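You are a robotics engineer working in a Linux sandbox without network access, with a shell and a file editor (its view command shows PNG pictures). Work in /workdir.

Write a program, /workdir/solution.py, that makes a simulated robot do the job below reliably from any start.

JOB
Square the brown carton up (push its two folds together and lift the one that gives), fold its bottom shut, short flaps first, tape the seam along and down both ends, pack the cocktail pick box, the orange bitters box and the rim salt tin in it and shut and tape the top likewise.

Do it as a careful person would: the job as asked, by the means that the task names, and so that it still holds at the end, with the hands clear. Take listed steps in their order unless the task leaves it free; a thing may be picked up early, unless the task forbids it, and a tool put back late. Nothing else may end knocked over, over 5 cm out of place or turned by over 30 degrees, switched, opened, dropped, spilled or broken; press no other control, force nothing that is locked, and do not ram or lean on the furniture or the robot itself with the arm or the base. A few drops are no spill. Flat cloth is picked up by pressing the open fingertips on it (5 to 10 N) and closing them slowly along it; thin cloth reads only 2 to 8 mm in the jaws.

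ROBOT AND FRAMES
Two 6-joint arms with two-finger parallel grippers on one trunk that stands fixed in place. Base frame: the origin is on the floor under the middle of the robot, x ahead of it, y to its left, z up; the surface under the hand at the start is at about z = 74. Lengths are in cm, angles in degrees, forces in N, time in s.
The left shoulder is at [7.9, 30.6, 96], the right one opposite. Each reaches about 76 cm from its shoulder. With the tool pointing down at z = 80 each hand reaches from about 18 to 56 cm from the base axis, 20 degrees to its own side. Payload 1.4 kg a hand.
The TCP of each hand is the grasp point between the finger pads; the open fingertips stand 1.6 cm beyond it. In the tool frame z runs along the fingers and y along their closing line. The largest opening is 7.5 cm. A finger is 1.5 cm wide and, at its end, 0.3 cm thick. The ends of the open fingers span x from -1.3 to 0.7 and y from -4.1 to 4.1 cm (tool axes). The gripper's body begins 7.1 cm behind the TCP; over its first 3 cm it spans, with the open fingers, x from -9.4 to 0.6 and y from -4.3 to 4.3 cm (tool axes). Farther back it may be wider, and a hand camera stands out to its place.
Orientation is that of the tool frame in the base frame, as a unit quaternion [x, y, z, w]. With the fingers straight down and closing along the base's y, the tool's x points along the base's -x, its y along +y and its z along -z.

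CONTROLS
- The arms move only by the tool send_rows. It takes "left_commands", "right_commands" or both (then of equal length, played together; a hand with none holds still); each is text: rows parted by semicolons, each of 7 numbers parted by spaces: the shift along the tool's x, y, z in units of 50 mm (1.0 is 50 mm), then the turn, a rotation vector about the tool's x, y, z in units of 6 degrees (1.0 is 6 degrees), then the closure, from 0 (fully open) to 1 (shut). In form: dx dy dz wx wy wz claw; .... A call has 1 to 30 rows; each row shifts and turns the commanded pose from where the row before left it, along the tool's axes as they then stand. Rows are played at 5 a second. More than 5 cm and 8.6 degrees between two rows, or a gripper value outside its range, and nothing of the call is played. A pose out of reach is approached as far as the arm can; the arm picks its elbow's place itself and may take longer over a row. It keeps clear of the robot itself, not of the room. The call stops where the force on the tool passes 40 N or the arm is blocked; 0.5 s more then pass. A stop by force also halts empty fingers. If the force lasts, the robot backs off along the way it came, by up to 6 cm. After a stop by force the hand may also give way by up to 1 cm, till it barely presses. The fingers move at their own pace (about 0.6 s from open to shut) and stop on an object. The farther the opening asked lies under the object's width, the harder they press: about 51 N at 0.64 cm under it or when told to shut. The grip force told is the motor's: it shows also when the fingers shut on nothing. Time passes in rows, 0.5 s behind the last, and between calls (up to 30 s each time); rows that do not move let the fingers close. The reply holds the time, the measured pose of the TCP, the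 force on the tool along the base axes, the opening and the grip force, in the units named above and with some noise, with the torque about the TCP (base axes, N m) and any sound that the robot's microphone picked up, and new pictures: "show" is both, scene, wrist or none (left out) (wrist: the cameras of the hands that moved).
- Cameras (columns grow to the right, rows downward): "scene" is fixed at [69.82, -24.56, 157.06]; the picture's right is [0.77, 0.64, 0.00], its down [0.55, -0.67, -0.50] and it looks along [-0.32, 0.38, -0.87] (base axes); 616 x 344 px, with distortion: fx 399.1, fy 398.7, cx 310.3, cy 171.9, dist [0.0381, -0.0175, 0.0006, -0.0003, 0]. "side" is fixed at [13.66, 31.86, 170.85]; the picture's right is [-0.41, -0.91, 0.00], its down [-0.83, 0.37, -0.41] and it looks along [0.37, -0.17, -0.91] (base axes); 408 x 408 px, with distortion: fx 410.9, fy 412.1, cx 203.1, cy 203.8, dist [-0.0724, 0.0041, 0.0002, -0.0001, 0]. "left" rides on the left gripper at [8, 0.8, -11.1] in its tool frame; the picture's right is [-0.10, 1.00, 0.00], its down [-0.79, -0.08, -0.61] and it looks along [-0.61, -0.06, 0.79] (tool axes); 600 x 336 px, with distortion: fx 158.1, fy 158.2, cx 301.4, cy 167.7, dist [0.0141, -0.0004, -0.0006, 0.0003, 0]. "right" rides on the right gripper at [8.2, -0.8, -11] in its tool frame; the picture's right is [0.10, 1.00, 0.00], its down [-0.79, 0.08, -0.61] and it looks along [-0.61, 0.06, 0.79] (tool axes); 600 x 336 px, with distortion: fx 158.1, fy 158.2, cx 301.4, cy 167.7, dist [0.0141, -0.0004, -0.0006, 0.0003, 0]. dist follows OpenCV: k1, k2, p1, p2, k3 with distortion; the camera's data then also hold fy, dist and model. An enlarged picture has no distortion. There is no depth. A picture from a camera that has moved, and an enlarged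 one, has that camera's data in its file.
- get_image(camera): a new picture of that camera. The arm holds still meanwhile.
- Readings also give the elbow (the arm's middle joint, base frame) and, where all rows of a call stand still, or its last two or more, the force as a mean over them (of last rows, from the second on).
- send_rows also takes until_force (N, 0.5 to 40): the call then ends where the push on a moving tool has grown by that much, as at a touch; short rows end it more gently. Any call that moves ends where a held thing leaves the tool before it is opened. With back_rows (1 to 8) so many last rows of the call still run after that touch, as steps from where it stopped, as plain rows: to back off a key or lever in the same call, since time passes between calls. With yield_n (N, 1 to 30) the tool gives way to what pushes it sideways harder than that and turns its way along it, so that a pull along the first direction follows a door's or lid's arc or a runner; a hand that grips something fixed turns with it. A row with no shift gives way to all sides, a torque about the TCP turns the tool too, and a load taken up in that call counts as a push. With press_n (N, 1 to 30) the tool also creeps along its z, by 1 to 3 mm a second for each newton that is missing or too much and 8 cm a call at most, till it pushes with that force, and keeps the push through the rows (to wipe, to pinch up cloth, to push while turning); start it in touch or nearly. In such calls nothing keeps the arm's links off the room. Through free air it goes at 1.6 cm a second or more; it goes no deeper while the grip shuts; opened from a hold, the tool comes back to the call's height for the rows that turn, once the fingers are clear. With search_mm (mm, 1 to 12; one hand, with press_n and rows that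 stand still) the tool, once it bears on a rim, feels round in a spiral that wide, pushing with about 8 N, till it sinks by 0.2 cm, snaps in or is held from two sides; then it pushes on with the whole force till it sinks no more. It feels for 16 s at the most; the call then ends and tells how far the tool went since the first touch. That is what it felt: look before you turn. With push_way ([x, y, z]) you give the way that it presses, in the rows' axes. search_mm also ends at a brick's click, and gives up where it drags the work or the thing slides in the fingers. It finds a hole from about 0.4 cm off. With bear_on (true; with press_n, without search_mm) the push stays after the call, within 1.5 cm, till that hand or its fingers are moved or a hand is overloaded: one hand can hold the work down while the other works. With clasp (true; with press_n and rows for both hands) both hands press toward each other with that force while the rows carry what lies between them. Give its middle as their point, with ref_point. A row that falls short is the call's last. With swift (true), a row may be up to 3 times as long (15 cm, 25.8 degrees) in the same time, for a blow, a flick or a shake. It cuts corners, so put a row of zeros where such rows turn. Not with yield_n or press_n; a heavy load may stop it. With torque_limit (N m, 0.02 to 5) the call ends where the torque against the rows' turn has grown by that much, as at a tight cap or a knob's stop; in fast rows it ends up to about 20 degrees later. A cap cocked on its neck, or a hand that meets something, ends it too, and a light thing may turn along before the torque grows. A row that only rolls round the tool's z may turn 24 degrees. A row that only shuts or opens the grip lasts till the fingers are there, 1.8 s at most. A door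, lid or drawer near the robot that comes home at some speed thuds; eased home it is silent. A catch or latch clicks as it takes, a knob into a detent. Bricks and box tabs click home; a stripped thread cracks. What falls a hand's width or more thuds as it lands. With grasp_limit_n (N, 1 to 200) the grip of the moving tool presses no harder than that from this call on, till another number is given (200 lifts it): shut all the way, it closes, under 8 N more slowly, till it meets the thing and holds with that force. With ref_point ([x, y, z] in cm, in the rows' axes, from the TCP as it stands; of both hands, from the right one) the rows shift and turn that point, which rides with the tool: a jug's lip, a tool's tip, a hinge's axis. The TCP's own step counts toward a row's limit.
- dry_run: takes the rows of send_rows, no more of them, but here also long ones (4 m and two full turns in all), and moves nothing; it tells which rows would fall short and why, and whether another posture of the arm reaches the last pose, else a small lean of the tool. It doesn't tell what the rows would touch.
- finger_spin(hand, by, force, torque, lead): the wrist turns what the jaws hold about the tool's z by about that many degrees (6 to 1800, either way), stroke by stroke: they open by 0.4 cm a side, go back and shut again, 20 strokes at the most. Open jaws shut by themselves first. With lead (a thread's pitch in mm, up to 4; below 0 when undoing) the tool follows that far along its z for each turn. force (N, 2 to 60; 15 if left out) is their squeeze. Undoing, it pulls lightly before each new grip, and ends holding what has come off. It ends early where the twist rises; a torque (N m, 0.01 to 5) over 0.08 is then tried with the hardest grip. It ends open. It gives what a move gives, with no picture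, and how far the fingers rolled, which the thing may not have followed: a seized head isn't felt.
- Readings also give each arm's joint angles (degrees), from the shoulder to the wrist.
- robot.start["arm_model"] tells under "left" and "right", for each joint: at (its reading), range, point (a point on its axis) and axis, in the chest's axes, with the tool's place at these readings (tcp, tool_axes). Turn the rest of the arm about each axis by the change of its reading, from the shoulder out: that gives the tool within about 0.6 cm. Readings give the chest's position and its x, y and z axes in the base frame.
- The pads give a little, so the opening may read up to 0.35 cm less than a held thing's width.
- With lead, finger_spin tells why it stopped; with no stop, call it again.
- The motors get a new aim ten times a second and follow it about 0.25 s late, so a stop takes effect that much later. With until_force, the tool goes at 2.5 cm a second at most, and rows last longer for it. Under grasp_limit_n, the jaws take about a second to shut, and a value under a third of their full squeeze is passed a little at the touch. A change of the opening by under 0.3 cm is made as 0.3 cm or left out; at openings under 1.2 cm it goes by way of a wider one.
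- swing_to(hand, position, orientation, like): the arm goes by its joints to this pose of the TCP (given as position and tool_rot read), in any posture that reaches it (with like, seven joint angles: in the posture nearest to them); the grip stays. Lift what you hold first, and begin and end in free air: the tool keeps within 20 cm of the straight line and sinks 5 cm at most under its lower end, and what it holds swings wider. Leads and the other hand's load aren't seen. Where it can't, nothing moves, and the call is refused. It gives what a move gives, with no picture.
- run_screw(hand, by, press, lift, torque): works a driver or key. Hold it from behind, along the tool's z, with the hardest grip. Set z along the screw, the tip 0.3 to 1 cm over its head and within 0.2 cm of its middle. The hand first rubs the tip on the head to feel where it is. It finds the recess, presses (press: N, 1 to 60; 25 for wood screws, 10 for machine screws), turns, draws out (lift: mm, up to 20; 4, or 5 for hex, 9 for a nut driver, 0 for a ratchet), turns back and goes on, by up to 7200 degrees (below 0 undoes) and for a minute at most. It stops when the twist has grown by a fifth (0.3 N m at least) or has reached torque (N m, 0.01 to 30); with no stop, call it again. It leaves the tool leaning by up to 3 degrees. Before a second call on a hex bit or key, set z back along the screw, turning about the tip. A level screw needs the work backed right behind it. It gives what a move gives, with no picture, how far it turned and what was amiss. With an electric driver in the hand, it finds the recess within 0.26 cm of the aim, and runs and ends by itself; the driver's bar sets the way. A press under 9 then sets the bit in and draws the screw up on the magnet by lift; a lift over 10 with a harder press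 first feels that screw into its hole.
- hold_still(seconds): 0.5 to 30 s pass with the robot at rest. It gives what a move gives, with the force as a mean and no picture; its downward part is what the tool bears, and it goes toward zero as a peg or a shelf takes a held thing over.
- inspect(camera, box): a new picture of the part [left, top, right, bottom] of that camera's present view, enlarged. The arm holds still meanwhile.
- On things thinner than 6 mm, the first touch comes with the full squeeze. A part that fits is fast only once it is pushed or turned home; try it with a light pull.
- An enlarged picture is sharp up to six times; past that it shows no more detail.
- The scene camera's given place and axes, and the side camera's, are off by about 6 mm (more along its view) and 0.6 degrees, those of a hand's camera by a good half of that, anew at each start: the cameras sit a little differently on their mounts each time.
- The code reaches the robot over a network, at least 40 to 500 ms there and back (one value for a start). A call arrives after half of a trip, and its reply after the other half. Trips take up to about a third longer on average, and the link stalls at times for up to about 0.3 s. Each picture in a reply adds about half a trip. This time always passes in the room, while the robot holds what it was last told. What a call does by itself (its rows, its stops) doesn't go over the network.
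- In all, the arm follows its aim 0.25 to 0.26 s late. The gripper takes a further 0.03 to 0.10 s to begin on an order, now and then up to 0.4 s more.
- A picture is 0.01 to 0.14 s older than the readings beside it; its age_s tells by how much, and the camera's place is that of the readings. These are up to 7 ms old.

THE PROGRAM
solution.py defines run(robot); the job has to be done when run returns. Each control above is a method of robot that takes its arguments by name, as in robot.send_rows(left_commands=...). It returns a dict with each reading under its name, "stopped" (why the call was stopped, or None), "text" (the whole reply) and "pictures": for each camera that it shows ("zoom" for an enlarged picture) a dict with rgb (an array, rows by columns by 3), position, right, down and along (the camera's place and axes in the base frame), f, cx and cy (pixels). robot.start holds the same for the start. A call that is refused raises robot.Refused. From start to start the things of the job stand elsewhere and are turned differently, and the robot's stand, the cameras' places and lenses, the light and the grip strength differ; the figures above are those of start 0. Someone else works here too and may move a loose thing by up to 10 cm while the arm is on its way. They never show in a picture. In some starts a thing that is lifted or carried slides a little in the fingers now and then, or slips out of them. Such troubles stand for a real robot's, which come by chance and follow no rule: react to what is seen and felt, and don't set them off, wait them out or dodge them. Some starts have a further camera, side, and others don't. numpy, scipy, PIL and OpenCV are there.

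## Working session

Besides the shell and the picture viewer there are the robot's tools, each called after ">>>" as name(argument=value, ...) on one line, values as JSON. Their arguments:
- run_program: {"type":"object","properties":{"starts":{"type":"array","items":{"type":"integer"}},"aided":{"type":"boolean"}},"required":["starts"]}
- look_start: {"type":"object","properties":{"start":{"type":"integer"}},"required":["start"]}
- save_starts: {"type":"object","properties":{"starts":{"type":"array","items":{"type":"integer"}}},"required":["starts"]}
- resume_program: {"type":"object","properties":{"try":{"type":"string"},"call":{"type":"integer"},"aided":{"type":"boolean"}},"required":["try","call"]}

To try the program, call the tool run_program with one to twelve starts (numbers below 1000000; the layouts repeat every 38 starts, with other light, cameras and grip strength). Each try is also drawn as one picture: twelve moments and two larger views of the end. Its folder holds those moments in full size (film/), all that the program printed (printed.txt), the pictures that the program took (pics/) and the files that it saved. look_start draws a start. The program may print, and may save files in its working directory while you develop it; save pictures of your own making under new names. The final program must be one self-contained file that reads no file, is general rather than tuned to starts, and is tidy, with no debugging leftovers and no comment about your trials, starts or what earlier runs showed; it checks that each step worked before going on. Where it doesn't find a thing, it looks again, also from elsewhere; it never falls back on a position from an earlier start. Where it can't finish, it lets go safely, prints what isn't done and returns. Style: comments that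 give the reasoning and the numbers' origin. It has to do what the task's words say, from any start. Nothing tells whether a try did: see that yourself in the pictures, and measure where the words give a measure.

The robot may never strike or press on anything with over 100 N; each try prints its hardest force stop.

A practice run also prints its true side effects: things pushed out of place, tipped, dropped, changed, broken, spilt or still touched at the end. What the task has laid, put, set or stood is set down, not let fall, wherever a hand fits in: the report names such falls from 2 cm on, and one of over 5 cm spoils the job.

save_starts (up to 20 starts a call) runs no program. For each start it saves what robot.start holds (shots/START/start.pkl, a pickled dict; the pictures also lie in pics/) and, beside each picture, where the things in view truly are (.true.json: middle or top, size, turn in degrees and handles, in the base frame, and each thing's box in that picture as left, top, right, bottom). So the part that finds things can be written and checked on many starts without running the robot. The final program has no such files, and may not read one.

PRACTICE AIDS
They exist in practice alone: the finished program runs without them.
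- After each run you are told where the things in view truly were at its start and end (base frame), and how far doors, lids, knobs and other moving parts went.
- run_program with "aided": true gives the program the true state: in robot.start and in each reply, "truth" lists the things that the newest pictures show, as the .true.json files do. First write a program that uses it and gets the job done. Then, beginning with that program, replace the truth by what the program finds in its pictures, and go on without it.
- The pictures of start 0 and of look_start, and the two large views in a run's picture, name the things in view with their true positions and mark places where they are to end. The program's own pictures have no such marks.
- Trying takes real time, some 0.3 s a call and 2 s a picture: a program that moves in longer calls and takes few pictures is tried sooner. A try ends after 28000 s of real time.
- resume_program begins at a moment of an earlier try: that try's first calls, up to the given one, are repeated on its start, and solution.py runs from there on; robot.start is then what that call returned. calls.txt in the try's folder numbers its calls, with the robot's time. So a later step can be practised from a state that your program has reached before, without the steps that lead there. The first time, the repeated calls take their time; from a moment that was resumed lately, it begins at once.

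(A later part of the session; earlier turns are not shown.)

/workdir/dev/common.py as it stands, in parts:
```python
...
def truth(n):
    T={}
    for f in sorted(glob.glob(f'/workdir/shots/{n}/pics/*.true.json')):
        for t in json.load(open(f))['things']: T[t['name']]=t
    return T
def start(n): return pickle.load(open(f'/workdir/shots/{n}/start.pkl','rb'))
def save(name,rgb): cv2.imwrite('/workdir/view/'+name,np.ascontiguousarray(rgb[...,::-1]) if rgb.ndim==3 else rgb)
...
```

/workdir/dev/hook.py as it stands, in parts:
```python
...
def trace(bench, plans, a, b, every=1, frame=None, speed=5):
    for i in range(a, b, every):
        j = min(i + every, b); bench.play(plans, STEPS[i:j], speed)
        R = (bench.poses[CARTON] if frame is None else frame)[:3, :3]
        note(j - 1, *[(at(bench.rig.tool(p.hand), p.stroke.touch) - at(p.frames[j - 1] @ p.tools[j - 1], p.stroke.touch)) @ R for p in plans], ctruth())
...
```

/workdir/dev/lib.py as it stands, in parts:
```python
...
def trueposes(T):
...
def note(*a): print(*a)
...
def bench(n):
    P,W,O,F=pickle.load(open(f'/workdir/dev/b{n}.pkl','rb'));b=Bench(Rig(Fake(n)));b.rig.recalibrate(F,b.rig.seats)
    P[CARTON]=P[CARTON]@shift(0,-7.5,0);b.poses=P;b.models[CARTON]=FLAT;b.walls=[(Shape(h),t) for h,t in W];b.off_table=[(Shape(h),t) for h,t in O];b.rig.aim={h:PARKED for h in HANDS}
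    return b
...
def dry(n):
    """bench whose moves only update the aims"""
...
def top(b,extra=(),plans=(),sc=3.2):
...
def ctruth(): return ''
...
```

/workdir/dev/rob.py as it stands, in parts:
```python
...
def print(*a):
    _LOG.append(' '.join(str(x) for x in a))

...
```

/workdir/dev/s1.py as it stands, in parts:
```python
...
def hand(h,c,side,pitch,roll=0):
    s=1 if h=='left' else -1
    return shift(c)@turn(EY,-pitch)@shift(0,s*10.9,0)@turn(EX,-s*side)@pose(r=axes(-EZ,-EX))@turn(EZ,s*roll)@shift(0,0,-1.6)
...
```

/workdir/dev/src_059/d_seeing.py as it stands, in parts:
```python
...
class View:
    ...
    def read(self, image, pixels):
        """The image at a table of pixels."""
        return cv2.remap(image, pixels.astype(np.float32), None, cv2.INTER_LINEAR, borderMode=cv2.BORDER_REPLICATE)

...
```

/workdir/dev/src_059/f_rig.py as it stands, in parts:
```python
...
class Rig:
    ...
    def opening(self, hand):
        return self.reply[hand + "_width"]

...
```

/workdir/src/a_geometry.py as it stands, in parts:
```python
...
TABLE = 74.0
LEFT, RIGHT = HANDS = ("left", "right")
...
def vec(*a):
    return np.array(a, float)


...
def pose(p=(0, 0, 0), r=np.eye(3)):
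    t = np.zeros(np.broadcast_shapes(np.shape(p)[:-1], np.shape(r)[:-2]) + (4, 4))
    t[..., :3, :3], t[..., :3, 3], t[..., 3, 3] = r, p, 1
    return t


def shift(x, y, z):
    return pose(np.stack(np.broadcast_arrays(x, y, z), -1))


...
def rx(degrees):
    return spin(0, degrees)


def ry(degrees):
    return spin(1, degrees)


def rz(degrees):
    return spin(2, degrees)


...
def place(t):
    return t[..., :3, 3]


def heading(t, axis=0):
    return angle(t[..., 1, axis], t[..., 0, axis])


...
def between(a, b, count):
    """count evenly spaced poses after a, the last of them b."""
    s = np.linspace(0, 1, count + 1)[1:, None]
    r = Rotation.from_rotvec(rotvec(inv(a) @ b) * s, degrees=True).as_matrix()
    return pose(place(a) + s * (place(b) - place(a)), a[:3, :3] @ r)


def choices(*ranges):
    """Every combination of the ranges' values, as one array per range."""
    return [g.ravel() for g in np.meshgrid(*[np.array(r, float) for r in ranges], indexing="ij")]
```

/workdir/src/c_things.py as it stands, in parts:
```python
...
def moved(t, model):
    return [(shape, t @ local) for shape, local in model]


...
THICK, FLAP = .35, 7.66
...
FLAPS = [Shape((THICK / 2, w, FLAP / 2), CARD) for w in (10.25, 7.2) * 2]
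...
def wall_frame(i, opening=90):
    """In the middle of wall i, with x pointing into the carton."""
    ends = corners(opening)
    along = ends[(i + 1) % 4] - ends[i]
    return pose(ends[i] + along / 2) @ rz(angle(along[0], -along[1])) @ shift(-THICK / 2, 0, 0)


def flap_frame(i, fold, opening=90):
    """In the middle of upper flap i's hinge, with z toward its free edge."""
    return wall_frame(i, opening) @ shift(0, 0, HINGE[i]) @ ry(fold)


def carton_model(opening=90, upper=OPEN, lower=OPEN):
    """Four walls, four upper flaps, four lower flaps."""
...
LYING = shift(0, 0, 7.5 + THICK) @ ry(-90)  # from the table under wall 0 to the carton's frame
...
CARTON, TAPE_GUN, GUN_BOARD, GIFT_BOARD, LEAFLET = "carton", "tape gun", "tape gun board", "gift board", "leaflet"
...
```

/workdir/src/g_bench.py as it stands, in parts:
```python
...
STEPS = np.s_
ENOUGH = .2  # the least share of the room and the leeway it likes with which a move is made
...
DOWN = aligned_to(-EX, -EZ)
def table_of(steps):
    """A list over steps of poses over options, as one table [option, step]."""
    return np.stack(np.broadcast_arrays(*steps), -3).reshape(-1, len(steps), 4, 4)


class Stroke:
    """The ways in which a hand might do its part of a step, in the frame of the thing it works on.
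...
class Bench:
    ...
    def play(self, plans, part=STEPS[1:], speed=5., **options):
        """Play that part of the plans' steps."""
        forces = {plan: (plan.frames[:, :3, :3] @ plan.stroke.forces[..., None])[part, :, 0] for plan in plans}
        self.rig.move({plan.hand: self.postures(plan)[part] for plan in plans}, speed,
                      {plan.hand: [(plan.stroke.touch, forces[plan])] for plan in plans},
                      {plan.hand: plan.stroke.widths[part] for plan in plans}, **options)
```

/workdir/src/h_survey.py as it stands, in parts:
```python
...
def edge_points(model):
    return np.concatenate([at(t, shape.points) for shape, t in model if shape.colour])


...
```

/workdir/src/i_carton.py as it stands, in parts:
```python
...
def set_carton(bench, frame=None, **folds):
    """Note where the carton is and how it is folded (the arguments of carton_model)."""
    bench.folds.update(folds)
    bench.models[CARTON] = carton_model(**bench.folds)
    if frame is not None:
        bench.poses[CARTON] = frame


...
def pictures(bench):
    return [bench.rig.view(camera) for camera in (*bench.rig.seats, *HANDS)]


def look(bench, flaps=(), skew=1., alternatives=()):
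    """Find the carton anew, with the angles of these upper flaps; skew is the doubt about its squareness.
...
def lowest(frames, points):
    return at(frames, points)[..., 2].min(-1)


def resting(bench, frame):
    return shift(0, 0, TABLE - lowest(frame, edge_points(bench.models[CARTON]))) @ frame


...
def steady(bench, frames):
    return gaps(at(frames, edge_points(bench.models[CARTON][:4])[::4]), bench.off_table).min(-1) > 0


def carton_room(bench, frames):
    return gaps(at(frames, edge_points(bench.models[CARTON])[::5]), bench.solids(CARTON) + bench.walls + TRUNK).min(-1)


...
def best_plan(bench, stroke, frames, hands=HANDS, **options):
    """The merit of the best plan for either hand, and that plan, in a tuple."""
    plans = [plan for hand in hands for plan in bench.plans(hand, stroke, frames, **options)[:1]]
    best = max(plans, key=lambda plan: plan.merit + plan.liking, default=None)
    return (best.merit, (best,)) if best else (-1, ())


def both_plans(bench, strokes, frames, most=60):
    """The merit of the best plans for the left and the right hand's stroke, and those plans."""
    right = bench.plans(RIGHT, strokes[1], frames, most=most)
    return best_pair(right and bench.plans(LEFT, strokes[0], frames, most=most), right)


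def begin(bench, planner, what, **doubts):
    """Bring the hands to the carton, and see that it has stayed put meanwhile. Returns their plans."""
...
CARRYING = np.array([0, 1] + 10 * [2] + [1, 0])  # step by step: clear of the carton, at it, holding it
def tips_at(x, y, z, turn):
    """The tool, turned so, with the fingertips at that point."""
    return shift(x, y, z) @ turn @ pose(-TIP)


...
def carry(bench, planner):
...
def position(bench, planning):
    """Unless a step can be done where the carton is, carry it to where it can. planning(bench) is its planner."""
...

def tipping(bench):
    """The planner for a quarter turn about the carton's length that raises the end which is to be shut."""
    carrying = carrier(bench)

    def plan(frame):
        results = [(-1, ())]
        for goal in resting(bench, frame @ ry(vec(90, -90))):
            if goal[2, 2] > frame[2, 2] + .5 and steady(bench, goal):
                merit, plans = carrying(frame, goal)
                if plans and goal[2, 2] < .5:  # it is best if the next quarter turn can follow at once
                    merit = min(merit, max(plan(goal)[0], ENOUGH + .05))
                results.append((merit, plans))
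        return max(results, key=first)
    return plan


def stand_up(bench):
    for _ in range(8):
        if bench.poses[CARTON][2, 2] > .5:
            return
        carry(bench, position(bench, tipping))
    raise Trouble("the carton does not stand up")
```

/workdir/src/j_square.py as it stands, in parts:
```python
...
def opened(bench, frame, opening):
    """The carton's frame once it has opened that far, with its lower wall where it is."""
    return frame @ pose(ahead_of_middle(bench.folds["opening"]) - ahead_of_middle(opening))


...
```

```bash
cd /workdir/dev && cat > b.py <<'E'
from lib import *
for n in range(38):
    P=trueposes(truth(n));c=P[CARTON]@shift(0,-7.5,0)
    f=lambda k:'%d,%d,%d'%(*place(P[k])[:2],heading(P[k])) if k in P else '-'
    print(n,'C %d,%d,%d'%(*place(c)[:2],heading(c)),'gun',f(TAPE_GUN),'gift',f(GIFT_BOARD),end=' ;\n' if n%2 else ' ; ')
E
python3 b.py; ls /workdir/dev/b*.pkl | wc -l; cat t21.py | head -60
```

```text
0 C 37,-2,-14 gun 45,-29,-17 gift 40,45,-141 ; 1 C 34,-6,-1 gun - gift - ;
2 C 41,-10,16 gun - gift 53,39,143 ; 3 C 23,-25,-48 gun 8,-52,-29 gift 58,-1,-112 ;
4 C 37,-13,4 gun - gift - ; 5 C 37,-4,6 gun - gift 44,38,-115 ;
6 C 32,-14,0 gun - gift 31,28,42 ; 7 C 50,-4,40 gun 43,-33,2 gift 38,35,94 ;
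8 C 47,-11,21 gun 40,-34,4 gift 49,42,59 ; 9 C 15,-26,-49 gun - gift 48,-1,33 ;
10 C 37,-8,3 gun 42,-27,-1 gift 44,31,76 ; 11 C 38,-13,14 gun - gift 33,34,176 ;
12 C 42,14,46 gun - gift 14,52,42 ; 13 C 34,-17,0 gun 37,-43,0 gift 40,26,-94 ;
14 C 51,3,14 gun - gift 53,39,87 ; 15 C 33,-7,11 gun - gift 42,39,-3 ;
12
from lib import *
import lib,re,traceback
N=[int(a) for a in sys.argv[2:]] or ALL[int(sys.argv[1])::2]
lib.where=lambda:''
for n in N:
    b=dry(n);t0=time.time();L=[];lib.note=lambda *a:L.append(' '.join('%.2f'%x if isinstance(x,float) else str(x) for x in a if not isinstance(x,list)))
    lib.rolled=lambda b,p,s:(b.play(p,s),True)[1];lib.shows_tape=lambda *a:True;lib.lies_inside=lambda b,n:(b.packed.update({n:b.poses.pop(n)}),1)
    def sq(b):
        slide_clear(b);begin(b,lambda f:squeezing(b,f),'square');set_carton(b,opened(b,b.poses[CARTON],90),opening=90);b.rig.aim={h:PARKED for h in HANDS}
    try:
        for i,(what,f) in list(enumerate(JOB))[1:int(os.environ.get('Q',99))]:
            (sq if i==1 else f)(b);L.append('<%d %.0fs>'%(i,time.time()-t0))
    except Trouble as e: L.append(repr(e).upper())
    s='|'.join(x for x in L if x)
    if not os.environ.get('V'): s='|'.join(x for x in L if x[:1] in('<','T') or x[:3] in('pos','fet','sli'))
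    s=re.sub(r'(\d\.\d\d)\d+',r'\1',s)
    print(n,re.sub(r'array|np.float64|[\[\](),]| it\b|tape |ition|\.(?= )',"",s).replace('1.00','1').replace('0.','.').replace('  ',' '),'%.0fs'%(time.time()-t0),flush=True)Traceback (most recent call last):
  File "/workdir/dev/b.py", line 3, in <module>
    P=trueposes(truth(n));c=P[CARTON]@shift(0,-7.5,0)
                            ~^^^^^^^^
KeyError: 'carton'
```

View /workdir/start0/pics/000_scene.png

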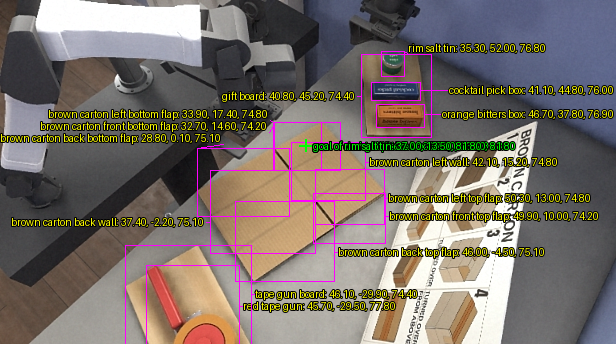

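```bash
cd /workdir/dev && cat > b.py <<'E'
from lib import *
for n in range(38):
    T=truth(n);P=trueposes(T)
    c=P[CARTON]@shift(0,7.5,0) if CARTON in P else None
    f=lambda k:'%d,%d,%d'%(*place(P[k])[:2],heading(P[k])) if k in P else '-'
    print(n,'C %d,%d,%d'%(*place(c)[:2],heading(c)) if c is not None else '-','g',f(GIFT_BOARD),end=' ;\n' if n%4==3 else ' ; ')
E
python3 b.py; python3 - <<'E'
from lib import *
ims=[top(dry(n),sc=2.2) for n in (0,7,13,17,21,22)]
save('p',np.vstack([np.hstack(ims[:3]),np.hstack(ims[3:])]))
E
```

```text
0 C 41,12,-14 g 40,45,-141 ; 1 C 35,8,-1 g - ; 2 C 37,4,16 g 53,39,143 ; 3 C 35,-15,-48 g 58,-1,-112 ;
4 C 36,1,4 g - ; 5 C 35,10,6 g 44,38,-115 ; 6 C 32,0,0 g 31,28,42 ; 7 C 41,7,40 g 38,35,94 ;
8 C 42,2,21 g 49,42,59 ; 9 C 26,-16,-49 g 48,-1,33 ; 10 C 36,6,3 g 44,31,76 ; 11 C 34,1,14 g 33,34,176 ;
12 C 32,25,46 g 14,52,42 ; 13 C 34,-2,0 g 40,26,-94 ; 14 C 47,17,14 g 53,39,87 ; 15 C 30,7,11 g 42,39,-3 ;
16 - g 8,54,-136 ; 17 C 27,2,20 g - ; 18 C 34,1,12 g 36,31,12 ; 19 C 45,10,24 g 51,47,-18 ;
20 C 34,7,-6 g 37,37,148 ; 21 C 34,12,0 g 43,39,-80 ; 22 C 48,9,-8 g 64,38,140 ; 23 C 40,9,5 g 43,42,176 ;
24 C 41,10,18 g - ; 25 C 41,9,34 g 57,36,117 ; 26 C 29,12,0 g 27,47,37 ; 27 C 50,8,-32 g - ;
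28 C 38,-27,-54 g - ; 29 C 31,6,-4 g 49,35,-144 ; 30 C 44,9,-2 g 51,39,-137 ; 31 C 34,3,7 g 33,32,20 ;
32 C 36,-3,3 g 38,22,-72 ; 33 C 39,17,0 g 47,40,95 ; 34 C 46,13,10 g 45,47,-76 ; 35 C 26,-17,-35 g 44,3,16 ;
36 C 40,9,-3 g - ; 37 C 40,11,5 g 54,41,-29 ; Traceback (most recent call last):
  File "<stdin>", line 3, in <module>
  File "/workdir/dev/common.py", line 8, in save
    def save(name,rgb): cv2.imwrite('/workdir/view/'+name,np.ascontiguousarray(rgb[...,::-1]) if rgb.ndim==3 else rgb)
                        ~~~~~~~~~~~^^^^^^^^^^^^^^^^^^^^^^^^^^^^^^^^^^^^^^^^^^^^^^^^^^^^^^^^^^^^^^^^^^^^^^^^^^^^^^^^^^^
cv2.error: OpenCV(4.12.0) /io/opencv/modules/imgcodecs/src/loadsave.cpp:1051: error: (-2:Unspecified error) could not find a writer for the specified extension in function 'imwrite_'
```

View /workdir/view/p.png

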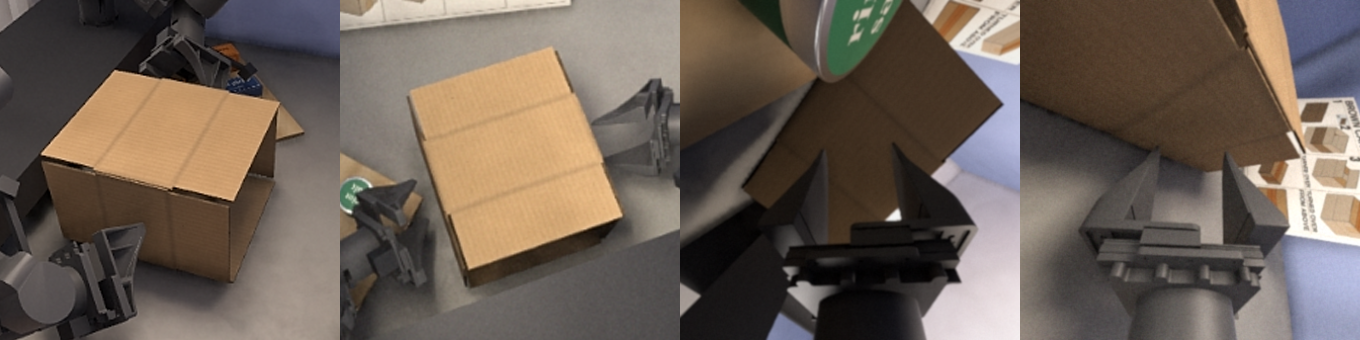

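```bash
cd /workdir/dev && python3 - <<'E'
from lib import *
ims=[]
for n in (0,7,13,17,21,22):
    b=dry(n);ims.append(top(b,moved(opened(b,b.poses[CARTON],90),carton_model(90)),sc=2.6))
save('p.png',np.vstack([np.hstack(ims[:3]),np.hstack(ims[3:])]))
E
```

```text
(no output)
```

View /workdir/view/p.png

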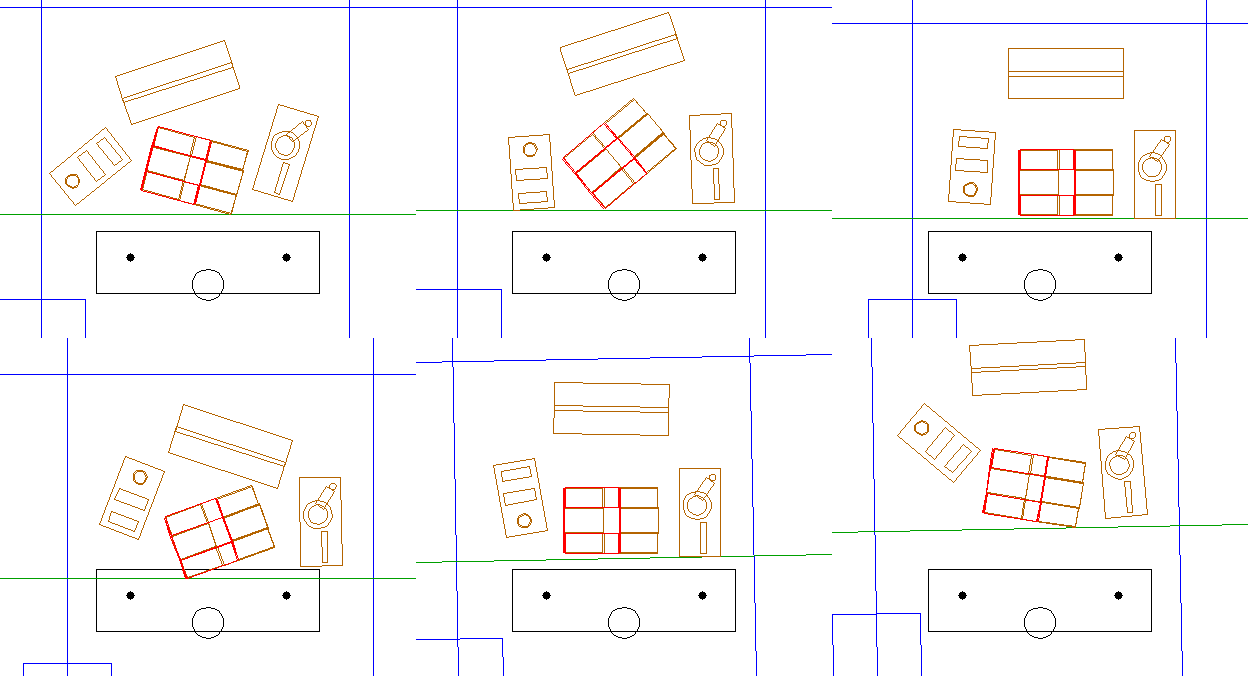

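```bash
cd /workdir/dev && cat > a.py <<'E'
from lib import *
b=dry(0);set_carton(b,opening=90);b.poses={CARTON:b.poses[CARTON]};b.walls=[];b.off_table=[]
set_carton(b,LYING);P=edge_points(b.models[CARTON])
def grip(flap):
    w=FLAPS[flap].half[1]
    y, slant, flip = choices(np.linspace(-w+2.2,w-2.2,7), range(-80, 81, 8), (90, 270))
    frame, turn = flap_frame(flap,0,90), rx(slant) @ rz(flip) @ DOWN
    s=Stroke(table_of([frame @ tips_at(0, y, FLAP +z, turn) for z in (2,-2.2,-2.2)])[:, CARRYING],
                  len(CARRYING) * [b.models[CARTON]], 4. * (CARRYING < 2), touching=10, grasps=np.arange(len(y)))
    s.info=np.stack([y,slant,flip],1);return s
S={f:grip(f) for f in (1,2,3)};print({f:len(s.tools) for f,s in S.items()})
def plan(s,start,mid,goal):
    way=np.concatenate([[start], between(start, mid, 2),between(mid, goal, 5)]);lifted = shift(0, 0, TABLE + 1 - lowest(way, P)) @ way
    frames = np.concatenate([3 * [start], lifted, 3 * [goal]])
    return best_plan(b,s,frames)
for x in (28,33,40,48):
  for y,a in ((0,0),(10,0),(3,20),(10,-14)):
    F=resting(b,shift(x,y,0)@rz(a)@LYING);out=[]
    for f,s in S.items():
        R=[];m0=best_plan(b,s,F)[0]
        if m0>0:
          for gx,gy,da in itertools.product((34,40,46),(-8,0,8),(-90,-70,-50,50,70,90)):
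            G=resting(b,shift(gx,gy,0)@rz(da));M=resting(b,shift((x+gx)/2,(y+gy)/2,0)@rz(a+.7*(da-a))@LYING);m,p=plan(s,F,M,G)
            if p: R.append((round(m,2),gx,gy,da,p[0].hand[0],tuple(np.int32(s.info[p[0].grasp]).tolist())))
        out.append('%d:%.1f %d %s'%(f,m0,len(R),' '.join(map(str,max(R))) if R else ''))
    print(x,y,a,' | '.join(out))
E
time python3 a.py
```

```text
{1: 176, 2: 162, 3: 176}
28 0 0 1:-1.0 0  | 2:-1.0 0  | 3:-1.0 0 
28 10 0 1:-1.0 0  | 2:-1.0 0  | 3:-1.0 0 
28 3 20 1:0.5 0  | 2:-1.0 0  | 3:-1.0 0 
28 10 -14 1:-1.0 0  | 2:-1.0 0  | 3:-1.0 0 
33 0 0 1:0.9 2 0.62 40 0 -70 r (-5, 64, 90) | 2:-1.0 0  | 3:0.9 2 0.62 40 0 70 l (5, -64, 270)
33 10 0 1:-1.0 0  | 2:-1.0 0  | 3:-1.0 0 
33 3 20 1:1.0 0  | 2:-1.0 0  | 3:-1.0 0 
33 10 -14 1:0.4 0  | 2:-1.0 0  | 3:-1.0 0 
40 0 0 1:1.0 0  | 2:-1.0 0  | 3:1.0 1 0.66 34 -8 50 l (3, -48, 90)
40 10 0 1:1.0 2 0.62 40 0 -70 r (-5, 64, 90) | 2:-1.0 0  | 3:0.9 0 
40 3 20 1:1.0 0  | 2:-1.0 0  | 3:1.0 4 0.62 40 0 70 l (5, -64, 270)
40 10 -14 1:1.0 0  | 2:0.2 0  | 3:0.4 0 
48 0 0 1:1.0 1 0.25 34 8 -50 r (-5, 48, 270) | 2:-1.0 0  | 3:1.0 1 0.69 34 -8 50 l (3, -48, 90)
48 10 0 1:1.0 0  | 2:-1.0 0  | 3:1.0 0 
48 3 20 1:1.0 0  | 2:0.3 0  | 3:1.0 10 0.91 46 0 70 l (1, -64, 270)
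48 10 -14 1:1.0 6 0.66 40 0 -70 r (0, 64, 90) | 2:0.2 0  | 3:1.0 0 
real	0m6.531s
user	0m6.398s
sys	0m0.087s
```

```bash
cd /workdir/dev && sed -n '/carrying the carton/,$p' src_059/i_carton.py | head -70; cat C W; for r in 060_start1 060_start2 060_start5 060_start6; do echo $r; sed -n '/== s2/,/== s3/p' ../runs/$r/log.txt | cut -c1-170 | head -7; done; cut -c1-150 ../runs/061_start6/log.txt | head -30
```

```text
# ---------------------------------------------------------------- carrying the carton

def tips_at(x, y, z, turn):
    """The tool, turned so, with the fingertips at that point."""
    return shift(x, y, z) @ turn @ pose(-TIP)


def pinch(bench, wall, point, scenes):
    """Shut fingertips press a wall, level with the point. With no flap folded, more than 4 N shears the carton."""
    around, tilt, flip = choices(range(0, 360, 15), (38, 50, 65, 80), (0, 180))
    turn = rx(around) @ ry(-tilt) @ rz(90 + flip) @ DOWN
    off, frame = np.array([2.5] + 10 * [.35] + [2.5]), wall_frame(wall, bench.folds["opening"])
    _, y, z = point @ frame[:3, :3]
    return Stroke(table_of([frame @ tips_at(-gap, y, z, turn) for gap in off]), scenes,
                  forces=np.outer((4.5 + 3 * len(bench.packed)) * (off < 1), frame[:3, 0]))


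def carrier(bench, turn=0):
    """The planner for carrying the carton between both hands from one frame to another.

    It is pinched toward the side that is to be on top, so that its own weight swings it by
    that turn about its length.
    """
    model, level = bench.models[CARTON], bench.poses[CARTON] @ ry(turn)
    # The fingertips' friction stops the swing some degrees short.
    point, points = (level @ ry(turn / 15))[2, :3] * (4.5, 0, 3.1), edge_points(model)
    swings = pose(point) @ ry(-turn * np.linspace(1.4, -.6, 12).clip(0, 1)) @ pose(-point)
    walls = [wall for wall in range(4) if wall % 2 or not turn and abs(level[2, 2]) > .5]
    pinches = {wall: pinch(bench, wall, point, [moved(swing, model) for swing in swings]) for wall in walls}

    def plan(start, goal):
        held = start @ inv(swings[0])
        way = np.concatenate([[held], between(held, goal, 7)])
        for height in (1.2, 7):
            lifted = shift(0, 0, np.maximum.accumulate(TABLE + height - lowest(way @ swings[2:-2], points))) @ way
            if carton_room(bench, lifted @ swings[2:-2]).min() > min(1, carton_room(bench, start) - .1):
                frames = np.concatenate([[held, held], lifted, [shift(0, 0, -.15) @ goal] * 2])
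                return max([both_plans(bench, (pinches[wall], pinches[(wall + 2) % 4]), frames) for wall in walls], key=first)
        return -1, ()
    return plan


def carry(bench, planner):
    plans = begin(bench, planner, "carry it")
    bench.play(plans, STEPS[:2], speed=4)
    bench.play(plans, STEPS[2:-2], speed=8)
    note(ctruth())
    bench.play(plans, STEPS[-2:-1], speed=4)
    bench.play(plans, STEPS[-1:], speed=4)
    start, goal = bench.poses[CARTON], resting(bench, plans[0].frames[-1])
    set_carton(bench, goal)
    look(bench, skew=5, alternatives=[dict(frame=frame) for frame in (start, *resting(bench, goal @ ry(vec(90, -90))))])


def position(bench, planning):
    """Unless a step can be done where the carton is, carry it to where it can. planning(bench) is its planner.

    Where the wrists cannot turn the carton that far in one go, it is set down on the way.
    """
    for _ in range(5):
        frame, planner, carrying = bench.poses[CARTON], planning(bench), carrier(bench)
        if (merit := planner(frame)[0]) > FAIR:
            break
        goal, better = best_of(spots(bench, frame, range(-90, 91, 10)),
                               [lambda goal: planner(goal)[0], lambda goal: carrying(goal, goal)[0] + .2], .7)
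        note('position', merit, better, goal is not None and (place(goal)[:2], round(heading(goal, 1) - 90), round(heading(frame, 1) - 90)))
        if goal is None or better < merit + .1:
            break
        stops = [goal, *spots(bench, goal, range(-60, 61, 15))[:400]]
        stop, _ = best_of(stops, [lambda stop: carrying(frame, stop)[0]], FAIR)
#!/usr/bin/env python3
"""C run from to: hands' tips and carton truth per call"""
import sys;sys.path.insert(0,'/workdir/dev')
from lib import *
calls,_=pickle.load(open(sorted(glob.glob('/workdir/runs/'+sys.argv[1]+'*/calls.pkl'))[-1],'rb'));b=load(sys.argv[1]+'*/end.pkl')
np.set_printoptions(precision=1)
for n,k,r in calls:
    if 'left_position' not in r or not int(sys.argv[2])<=n<=int(sys.argv[3]): continue
    b.rig.reply=r;T={t['name']:t for t in r.get('truth',[])};c=T.get('brown carton',{})
    a = lambda k: '%d' % round(T['brown carton ' + k]['now']) if 'brown carton ' + k in T else '-'
    print(n,*[x for h in HANDS for x in (at(b.rig.tool(h),TIP),r[h+'_width'],np.int32(r[h+'_ft_force']))],'C',*c.get('centre',[]),c.get('yaw'),c.get('tilt'),a('left wall'),*[a(k+e+' flap') for e in(' bottom',' top') for k in ('left', 'right', 'front', 'back')],r.get('stopped') or '')
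#!/bin/bash
# W run from to: log without flap truth
/workdir/dev/G $1 400 | awk -v a=$2 -v b=$3 '$1+0>=a && $1+0<=b' | sed -E 's/ b [-0-9 ]+ t [-0-9 ]+$//; s/\[\] //; s/y None t None //' | grep -v "look \[[0-9. ]\{2,4\}\] \[[-0. 1]*\]" | cut -c1-120
060_start1
92 == s2 stand it bottom up 208s cpu 25
92 carry it 1.00 ['left', 'right']
98 look [9.2] [-0.   0.1] 89.00 [] err [ 0.4  0.  -0. ] 0.4 |C 35.1 -1.8 74.2 y -91.0 t 0 W 89 b 0 0 0 0 t 0 0 0 -
100 |C 34.3 -1.2 74.2 y -91.0 t 0 W 87 b 0 0 1 0 t 0 0 1 0
106 look [1.3 8.4 8.4 8.4] [-0.8  0.3] 87.31 [] err [ 0.3 -0.1 -0. ] 0.4 |C 34.3 -1.2 74.2 y -91.0 t 0 W 87 b 0 0 1 0 t 0 0 1 0
106 carry it 1.00 ['left', 'right']
112 look [9.4] [-0.  0.] 87.05 [] err [ 0.3 -0.  -0. ] 0.4 |C 34.3 -1.2 74.2 y -91.0 t 0 W 87 b 0 0 1 0 t 0 0 1 0
060_start2
060_start5
89 == s2 stand it bottom up 206s cpu 27
89 carry it 1.00 ['left', 'right']
95 look [8.9] [-0.1  0.1] 89.06 [] err [-0.3 -0.1 -0. ] 0.4 |C y None t None W 89 b 0 0 0 0 t 0 0 0 0
97 |C y None t None W 75 b 2 2 0 0 t 0 0 0 1
103 look [7.1 1.1 1.  1.1] [0.8 0.1] 67.09 [] err [-0.2 -0.1  0.1] 0.3 |C 29.1 12.0 86.6 y -59.0 t 90 W 67 b 2 2 0 0 t 0 0 1 0
103 == s3 fold its bottom shut 231s cpu 30
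060_start6
77 == s2 stand it bottom up 187s cpu 24
77 carry it 1.00 ['left', 'right']
83 look [8.] [-0.  -0.1] 89.47 [] err [-0.6 -0.1 -0. ] 0.6 |C 32.7 0.5 74.2 y -91.0 t 0 W 89 b 0 0 0 0 t 0 0 0 0
85 |C 32.5 2.0 74.2 y -93.0 t 0 W 83 b 0 0 0 0 t 0 0 0 0
91 look [1.  8.6 8.  8.6] [-0.2  0.9] 83.83 [] err [-0.5  0.   0. ] 0.6 |C 32.5 2.0 74.2 y -93.0 t 0 W 83 b 0 0 0 0 t 0 0 0 0
91 carry it 1.00 ['left', 'right']
97 look [8.9] [-0. -0.] 83.82 [] err [-0.6  0.   0. ] 0.6 |C 32.5 2.0 74.2 y -93.0 t 0 W 83 b 0 0 0 0 t 0 0 0 0
77 x 1.00 ['left', 'right']
83 look [8.1] [-0.  -0.1] 89.41 [] err [-0.6 -0.1 -0. ] 0.6 |C 32.7 0.5 74.2 y -91.0 t 0 W 89 b 0 0 0 0 t 0 0 0 0
83 left z [-0.  -0.9 -0.4] x [-1.  0. -0.]
83 right z [-0.1  0.8 -0.6] x [-1.   0.   0.3]
85 [29.2 11.3 81.8] [ 0  6 -2] [ 28.7 -10.5  81.8] [ 0 -5 -1] |C 32.6 0.6 74.2 y -91.0 t 0 W 88 b 0 0 0 0 
86 [29.2 11.3 82.2] [ 0  5 -1] [ 28.7 -10.5  82.3] [ 0 -5 -1] |C 32.7 0.7 74.4 y -91.0 t 1 W 86 b 0 0 0 0 
87 [29.2 11.2 82.6] [ 0  5 -1] [ 28.7 -10.5  82.6] [ 0 -4 -1] |C 32.7 1.0 74.6 y -92.0 t 3 W 82 b 0 0 0 0 
90 [29.2 11.2 83.9] [-1  1 -1] [ 28.9 -10.4  83.8] [ 0 -2  0] |C 32.9 1.4 75.2 y -91.0 t 6 W 77 b 0 0 0 0 
91 [29.3 11.1 85.1] [ 0  1 -1] [ 29.1 -10.3  85. ] [ 0 -1 -1] |C 33.0 1.4 75.7 y -91.0 t 8 W 75 b 0 0 0 0 
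92 [29.4 11.1 86.2] [ 0  1 -2] [ 29.1 -10.2  86.2] [ 0  0 -1] |C 32.9 1.5 75.8 y -91.0 t 9 W 75 b 0 0 0 0 
95 [29.6 11.1 87.4] [ 0  1 -1] [ 29.3 -10.2  87.3] [ 1 -1 -1] |C 32.9 1.6 75.9 y -92.0 t 10 W 74 b 0 0 0 0
96 [29.7 11.1 88.5] [ 0  0 -1] [ 29.4 -10.2  88.5] [ 0 -1 -1] |C 32.9 1.7 76.0 y -92.0 t 10 W 74 b 0 0 0 0
97 [29.8 11.  89.7] [ 0  0 -1] [ 29.6 -10.2  89.6] [ 0  0 -1] |C 32.8 2.1 75.6 y -92.0 t 8 W 76 b 0 0 0 0 
98 [30.  11.  90.5] [ 0  0 -1] [ 29.7 -10.1  90.5] [ 0  0 -1] |C 32.6 2.0 74.2 y -93.0 t 0 W 83 b 0 0 0 0 
99 [30.1 11.  91.2] [0 0 0] [ 29.8 -10.1  91.4] [-1  0 -1] |C 32.6 2.0 74.2 y -93.0 t 0 W 83 b 0 0 0 0 
100 [30.2 11.  92. ] [-1 -1  0] [ 29.9 -10.1  92.1] [-1  0 -1] |C 32.6 2.0 74.2 y -93.0 t 0 W 83 b 0 0 0 0 
101 [30.3 11.  92.4] [ 0  0 -1] [ 30.1 -10.1  92.5] [ 0  0 -1] |C 32.6 2.0 74.2 y -93.0 t 0 W 83 b 0 0 0 0 
102 [30.5 11.  92.8] [ 0  0 -1] [ 30.2 -10.   92.9] [0 0 0] |C 32.6 2.0 74.2 y -93.0 t 0 W 83 b 0 0 0 0 
103 [30.5 11.  93.2] [0 0 0] [ 30.3 -10.   93.4] [0 0 0] |C 32.6 2.0 74.2 y -93.0 t 0 W 83 b 0 0 0 0 
```

```bash
cd /workdir/dev && python3 - <<'E'
s=open('a.py').read()
s=s[:s.index('def plan(')]+'''
def plan(s,start,goal):
    way=np.concatenate([[start], between(start, goal, 7)]);lifted = shift(0, 0, TABLE + 1 - lowest(way, P)) @ way
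    return best_plan(b,s,np.concatenate([3 * [start], lifted, 3 * [goal]]),[RIGHT])[0]
for f in (1,2):
  for da in (0,-20,-40):
    print('flap',f,'da',da)
    for y in (-6,2,10,18):
        print('%3d'%y,' | '.join(''.join('%d'%(9.9*max(0,plan(S[f],resting(b,shift(x,y,0)@rz(a)@LYING),resting(b,shift(x,y,0)@rz(a+da))))) for a in range(-90,1,10)) for x in (30,35,40,45,50)))
'''
open('a.py','w').write(s)
E
python3 a.py
```

```text
{1: 176, 2: 162, 3: 176}
flap 1 da 0
 -6 0000000000 | 0000000000 | 0030000000 | 0070000000 | 0000000000
  2 0000000000 | 0000000000 | 0000000000 | 0000000000 | 0000000000
 10 0000000000 | 0000000000 | 0000000000 | 0000000000 | 0000000000
 18 0000000000 | 0000000000 | 0000000000 | 0000000000 | 0000000000
flap 1 da -20
 -6 0003000000 | 0004000000 | 0036000000 | 0079000000 | 0009700000
  2 0000000000 | 0000000000 | 0000600000 | 0000500000 | 0000900000
 10 0000000000 | 0000000000 | 0000000000 | 0000000000 | 0000000000
 18 0000000000 | 0000000000 | 0000000000 | 0000000000 | 0000000000
flap 1 da -40
 -6 0003000000 | 0004330000 | 0036666000 | 0079974000 | 0009995000
  2 0000000000 | 0000033000 | 0000666700 | 0000579000 | 0000999000
 10 0000000000 | 0000000450 | 0000006900 | 0000006700 | 0000079000
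 18 0000000000 | 0000000080 | 0000000600 | 0000000000 | 0000000000
flap 2 da 0
 -6 0000000000 | 0000000000 | 0000000000 | 6440000000 | 9999530000
  2 0000000000 | 0000000000 | 0000000000 | 4460000000 | 9999520000
 10 0000000000 | 0000000000 | 0000000000 | 0002000000 | 0048600000
 18 0000000000 | 0000000000 | 0000000000 | 0000000000 | 0000000000
flap 2 da -20
 -6 0000000000 | 0000000000 | 0000000000 | 6440000000 | 9999660000
  2 0000000000 | 0000000000 | 0000000000 | 3460020000 | 9999540000
 10 0000000000 | 0000000000 | 0000000000 | 0002000000 | 0048630000
 18 0000000000 | 0000000000 | 0000000000 | 0000000000 | 0000000000
flap 2 da -40
 -6 0000000000 | 0000000000 | 0000000000 | 0440000000 | 0899663000
  2 0000000000 | 0000000000 | 0000000000 | 0060020000 | 0499540000
 10 0000000000 | 0000000000 | 0000000000 | 0000000000 | 0048430000
 18 0000000000 | 0000000000 | 0000000000 | 0000000000 | 0000000000
```

```bash
cd /workdir/dev && sed -i 's/for f in (1,2):/for f in (1,):/; s/for da in (0,-20,-40)/for da in (-55,-70,-85,-100)/; s/range(-90,1,10)/range(-60,31,10)/' a.py && python3 a.py
```

```text
{1: 176, 2: 162, 3: 176}
flap 1 da -55
 -6 3000030000 | 4330440000 | 6666900000 | 9979900000 | 9999900000
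  2 0000003000 | 0033046000 | 0666990000 | 0576980000 | 0999960000
 10 0000000400 | 0000467000 | 0006698000 | 0006692000 | 0079990000
 18 0000003000 | 0000069000 | 0000068000 | 0000062000 | 0000000000
flap 1 da -70
 -6 3000033000 | 4330488000 | 6666998000 | 9976994000 | 9999997000
  2 0000003450 | 0033049900 | 0666699700 | 0576699000 | 0999999000
 10 0000000490 | 0000466980 | 0006669900 | 0006699700 | 0059999000
 18 0000000093 | 0000066990 | 0000066900 | 0000699500 | 0000062000
flap 1 da -85
 -6 3000003000 | 4330469600 | 6666669900 | 9976649930 | 9999959900
  2 0000000595 | 0033046996 | 0666664994 | 0576693990 | 0999977940
 10 0000000089 | 0000466399 | 0006666099 | 0006694692 | 0009990990
 18 0000000009 | 0000066609 | 0000066069 | 0000699090 | 0000093000
flap 1 da -100
 -6 3000003000 | 4330466604 | 6666660989 | 9976640999 | 9999900997
  2 0000000505 | 0033046049 | 0666664099 | 0576690099 | 0999970099
 10 0000000000 | 0000466305 | 0006666009 | 0006694009 | 0009990009
 18 0000000000 | 0000066600 | 0000066000 | 0000699000 | 0000393007
```

```bash
cd /workdir/dev && cat ed.py B w8.py | head -50 && python3 - <<'E'
import re
p='/workdir/src/i_carton.py';s=open(p).read()
a=s.index('def pinch(');b=s.index('def carry(')
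s=s[:a]+'''def braced(bench):
    """Until flaps are folded in, more than 3 N on its walls shears the carton flat."""
    return max(*bench.folds["upper"], *bench.folds["lower"]) > 60


def pinch(bench, wall):
    """Both open fingertips press a wall; about a single one the carton would swivel."""
    around, tilt, flip = choices(range(0, 360, 15), (30, 42, 54, 66, 78, 90), (0, 180))
    turn, frame = rx(around) @ ry(-tilt) @ rz(flip) @ DOWN, wall_frame(wall, bench.folds["opening"])
    force = 8 + 2 * len(bench.packed) if braced(bench) else 2.5
    return Stroke(table_of([frame @ tips_at(-gap, 0, .5 * len(bench.packed), turn) for gap in (2.5, .3, .3)])[:, CARRYING],
                  len(CARRYING) * [bench.models[CARTON]], 6., np.outer(force * (CARRYING == 2), frame[:3, 0]), liking=-tilt / 400)


def by_the_flap(bench, flap):
    """The jaws take a short flap by its free edge."""
    y, slant, flip = choices(np.linspace(-5, 5, 7), range(-72, 73, 8), (90, 270))
    frame, turn = flap_frame(flap, bench.folds["upper"][flap], bench.folds["opening"]), rx(slant) @ rz(flip) @ DOWN
    return Stroke(table_of([frame @ tips_at(0, y, FLAP + z, turn) for z in (2.5, -2.2, -2.2)])[:, CARRYING],
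                  len(CARRYING) * [bench.models[CARTON]], 4. * (CARRYING < 2), touching=10, liking=-np.abs(slant) / 400)


def carrier(bench):
    """The planner for taking the carton from one frame to another.

    Once braced, it is carried between both hands. Before that, they can only shove it along, and
    to tip it, one hand leads it by a flap, from which it sags onto the table.
    """
    points = edge_points(bench.models[CARTON])
    pinches = [pinch(bench, wall) for wall in range(4)]
    grips = [by_the_flap(bench, flap) for flap in (1, 3) if not braced(bench)]

    def plan(start, goal):
        way, tipped = np.concatenate([[start], between(start, goal, 7)]), abs(goal[2, 2] - start[2, 2]) > .5
        for height in [.7 * tipped] if grips else (1, 7):
            lifted = shift(0, 0, TABLE + height - lowest(way, points)) @ way
            if carton_room(bench, lifted).min() > min(1, carton_room(bench, start) - .1):
                frames = np.concatenate([3 * [start], lifted, 3 * [shift(0, 0, -.15) @ goal]])
                if grips and tipped:
                    return max([best_plan(bench, grip, frames) for grip in grips], key=liked)
                return max([both_plans(bench, (pinches[wall], pinches[wall - 2]), frames) for wall in range(4)], key=liked)
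        return -1, ()
    return plan


'''+s[b:]
a=s.index('def tipping(');b=s.index('def stand_up(')
s=s[:a]+'''def tipping(bench):
    """The planner for a quarter turn about the carton's length that raises the end which is to be shut.

    A wrist that leads it by a flap can follow only if the carton is swung round meanwhile.
    """
    carrying, swings = carrier(bench), vec(0) if braced(bench) else vec(-100, -80, -60, -40, 40, 60, 80, 100)

    def plan(frame):
        results, tipped = [(-1, ())], frame @ ry(vec(90, -90))
        goals = pose(place(frame)) @ rz(swings[:, None]) @ pose(r=tipped[tipped[:, 2, 2] > frame[2, 2] + .5, :3, :3])
        for goal in resting(bench, goals.reshape(-1, 4, 4)):
            if steady(bench, goal):
                merit, plans = carrying(frame, goal)
                if plans and goal[2, 2] < .5:  # it is best if the next quarter turn can follow at once
                    merit = min(merit, max(plan(goal)[0], ENOUGH + .05))
                results.append((merit, plans))
        return max(results, key=liked)
    return plan


'''+s[b:]
open(p,'w').write(s)
E
cat > w9.py <<'E'
def main(bench):
    bench.rig.reply=SPY.start
    plans=begin(bench,position(bench,tipping),'x')
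    p=plans[0];note(p.hand,place(p.tools[2]),p.tools[2][:3,2],heading(p.frames[-1]))
    bench.play(plans,STEPS[:2],speed=4);note(ctruth())
    bench.play(plans,STEPS[2:3],speed=3,rest=6,grasp_limit_n=20);note(bench.rig.opening(p.hand),ctruth())
    trace(bench,plans,3,6);pictures(bench)
    trace(bench,plans,6,12);pictures(bench)
    bench.play(plans,STEPS[-2:-1],speed=4,rest=4);note(ctruth())
    bench.play(plans,STEPS[-1:]);set_carton(bench,resting(bench,p.frames[-1]));look(bench,skew=5)
E
./B w9.py 062_start6 s2
```

```text
def sub(f,*pairs):
    f='/workdir/'+f;s=open(f).read()
    for a,b in pairs:
        assert a in s,(f,a); s=s.replace(a,b)
    open(f,'w').write(s)
def cut(f,a,b,new):
    f='/workdir/'+f;s=open(f).read();i=s.index(a);j=s.index(b,i+1) if b else len(s)
    open(f,'w').write(s[:i]+new+s[j:])
#!/usr/bin/env python3
"""B exp.py [run checkpoint]: src + hook + exp -> solution.py"""
import sys,glob,base64
s=''.join(open(f).read() for f in sorted(glob.glob('/workdir/src/*.py')))+open('/workdir/dev/hook.py').read()
state,call=None,0
if len(sys.argv)>2:
    f=sorted(glob.glob(f'/workdir/runs/{sys.argv[2]}*/cp_{sys.argv[3]}_*.pkl'))[-1];state=base64.b64encode(open(f,'rb').read());call=int(f[:-4].split('_')[-1]);print(f)
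s+=f'STATE={state!r}\nCALL={call}\nFROM={(sys.argv[3] if state else None)!r}\n'+open('/workdir/dev/'+sys.argv[1]).read()
compile(s,'s','exec');open('/workdir/solution.py','w').write(s)
def main(bench):
    rig=bench.rig;rig.reply=SPY.start
    plans=begin(bench,position(bench,tipping),'x')
    for p in plans: note(p.hand,'z',(p.frames[1]@p.tools[1])[:3,2],'x',(p.frames[1]@p.tools[1])[:3,0])
    bench.play(plans,STEPS[:2],4)
    for a in (2,3,4,5,6):
        for s in np.linspace(0,1,4)[1:]:
            mix = lambda t: t[a - 1] * (1 - s) + t[a] * s
            bench.rig.move({p.hand: [mix(bench.postures(p))] for p in plans}, 8, {p.hand: [(p.stroke.touch, p.frames[a][:3, :3] @ mix(p.stroke.forces))] for p in plans})
            note(*[x for h in HANDS for x in (at(rig.tool(h),TIP),np.int32(rig.reply[h+'_ft_force']))],ctruth()[:44])
        if a<4: zoom(bench,'scene',place(bench.poses[CARTON]),22)
/workdir/runs/062_start6/cp_s2_81.pkl
```

>>> resume_program(try="062_start6", call=81, aided=true)

```text
start 6: the program ran to its end; ended at 349 s after 113 calls; force stops 0; side effects: none; picture: runs/063_start6/film.png
truly, at the start (base frame, cm): brown carton middle [32.6, 0.3, 74.2], turned -90.0 degrees; cocktail pick box middle [31.0, 28.9, 76.0], turned 42.0 degrees; brown carton inside top [28.1, 0.4, 81.8], turned -90.0 degrees; orange bitters box middle [25.0, 35.6, 76.9], turned 42.0 degrees; rim salt tin middle [37.3, 22.0, 76.8], turned 42.0 degrees; gift board middle [31.4, 28.5, 74.4], turned 42.0 degrees; brown carton left bottom flap middle [24.1, 3.4, 74.8], turned to 0.0 degrees (shut 90.0, open 0.0); brown carton front bottom flap middle [23.7, 0.4, 74.2], turned to 0.0 degrees (shut 90.0, open 0.0); brown carton left wall middle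 [32.6, 3.3, 74.8], turned to 2.0 degrees (shut 90.0, open 0.0); brown carton back bottom flap middle [23.6, -14.6, 75.1], turned to 0.0 degrees (shut 90.0, open 0.0); brown carton back wall middle [32.4, -14.7, 75.1], turned to 178.0 degrees (shut 90.0, open 0.0); brown carton left top flap middle [41.1, 3.3, 74.8], turned to 0.0 degrees (shut 90.0, open 0.0); brown carton front top flap middle [41.4, 0.3, 74.2], turned to 0.0 degrees (shut 90.0, open 0.0); brown carton right bottom flap middle [23.9, -17.6, 74.4], turned to -0.0 degrees (shut 90.0, open 0.0); brown carton right wall middle [32.4, -17.7, 74.4], turned to 2.0 degrees (shut 90.0, open 0.0); brown carton back top flap middle [41.3, -14.7, 75.1], turned to 0.0 degrees (shut 90.0, open 0.0)
truly, at the end (base frame, cm): brown carton middle [36.3, 0.5, 74.2], turned -83.0 degrees; cocktail pick box middle [31.0, 28.9, 76.0], turned 42.0 degrees; orange bitters box middle [25.0, 35.6, 76.9], turned 42.0 degrees; rim salt tin middle [37.3, 22.0, 76.8], turned 42.0 degrees; brown carton left wall middle [34.9, 10.9, 81.9], turned to 88.0 degrees (shut 90.0, open 0.0); brown carton left top flap middle [43.4, 11.9, 81.9], turned to 0.5 degrees (shut 90.0, open 0.0); brown carton left bottom flap middle [26.5, 9.8, 81.9], turned to 0.0 degrees (shut 90.0, open 0.0); brown carton back wall middle [36.4, 0.0, 89.5], turned to 92.0 degrees (shut 90.0, open 0.0); brown carton back bottom flap middle [27.5, -1.1, 89.5], turned to 0.2 degrees (shut 90.0, open 0.0); gift board middle [31.4, 28.5, 74.4], turned 42.0 degrees; brown carton back top flap middle [45.2, 1.2, 89.5], turned to 0.0 degrees (shut 90.0, open 0.0); brown carton front top flap middle [45.1, 1.7, 74.2], turned to 0.2 degrees (shut 90.0, open 0.0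); brown carton front bottom flap middle [27.5, -0.6, 74.2], turned to 0.0 degrees (shut 90.0, open 0.0); brown carton right bottom flap middle [29.3, -11.4, 81.8], turned to -0.0 degrees (shut 90.0, open 0.0); brown carton right wall middle [37.7, -10.3, 81.9], turned to 88.0 degrees (shut 90.0, open 0.0); brown carton right top flap middle [46.1, -9.2, 81.8], turned to 0.0 degrees (shut 90.0, open 0.0)
truly, parts that move: brown carton left bottom flap turns from 90 (shut) to 0 (open) degrees: 0 at the start, 0 to 0 on the way, 0 at the end; brown carton front bottom flap turns from 90 (shut) to 0 (open) degrees: 0 at the start, 0 to 0 on the way, 0 at the end; brown carton left wall turns from 90 (shut) to 0 (open) degrees: 2 at the start, 2 to 135 on the way, 88 at the end; brown carton back bottom flap turns from 90 (shut) to 0 (open) degrees: 0 at the start, 0 to 0.5 on the way, 0.2 at the end; brown carton back wall turns from 90 (shut) to 0 (open) degrees: 178 at the start, 45 to 178 on the way, 92 at the end; brown carton left top flap turns from 90 (shut) to 0 (open) degrees: 0 at the start, 0 to 0.5 on the way, 0.5 at the end; brown carton front top flap turns from 90 (shut) to 0 (open) degrees: 0 at the start, 0 to 0.2 on the way, 0.2 at the end; brown carton right bottom flap turns from 90 (shut) to 0 (open) degrees: -0 at the start, -0 to -0 on the way, -0 at the end
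```

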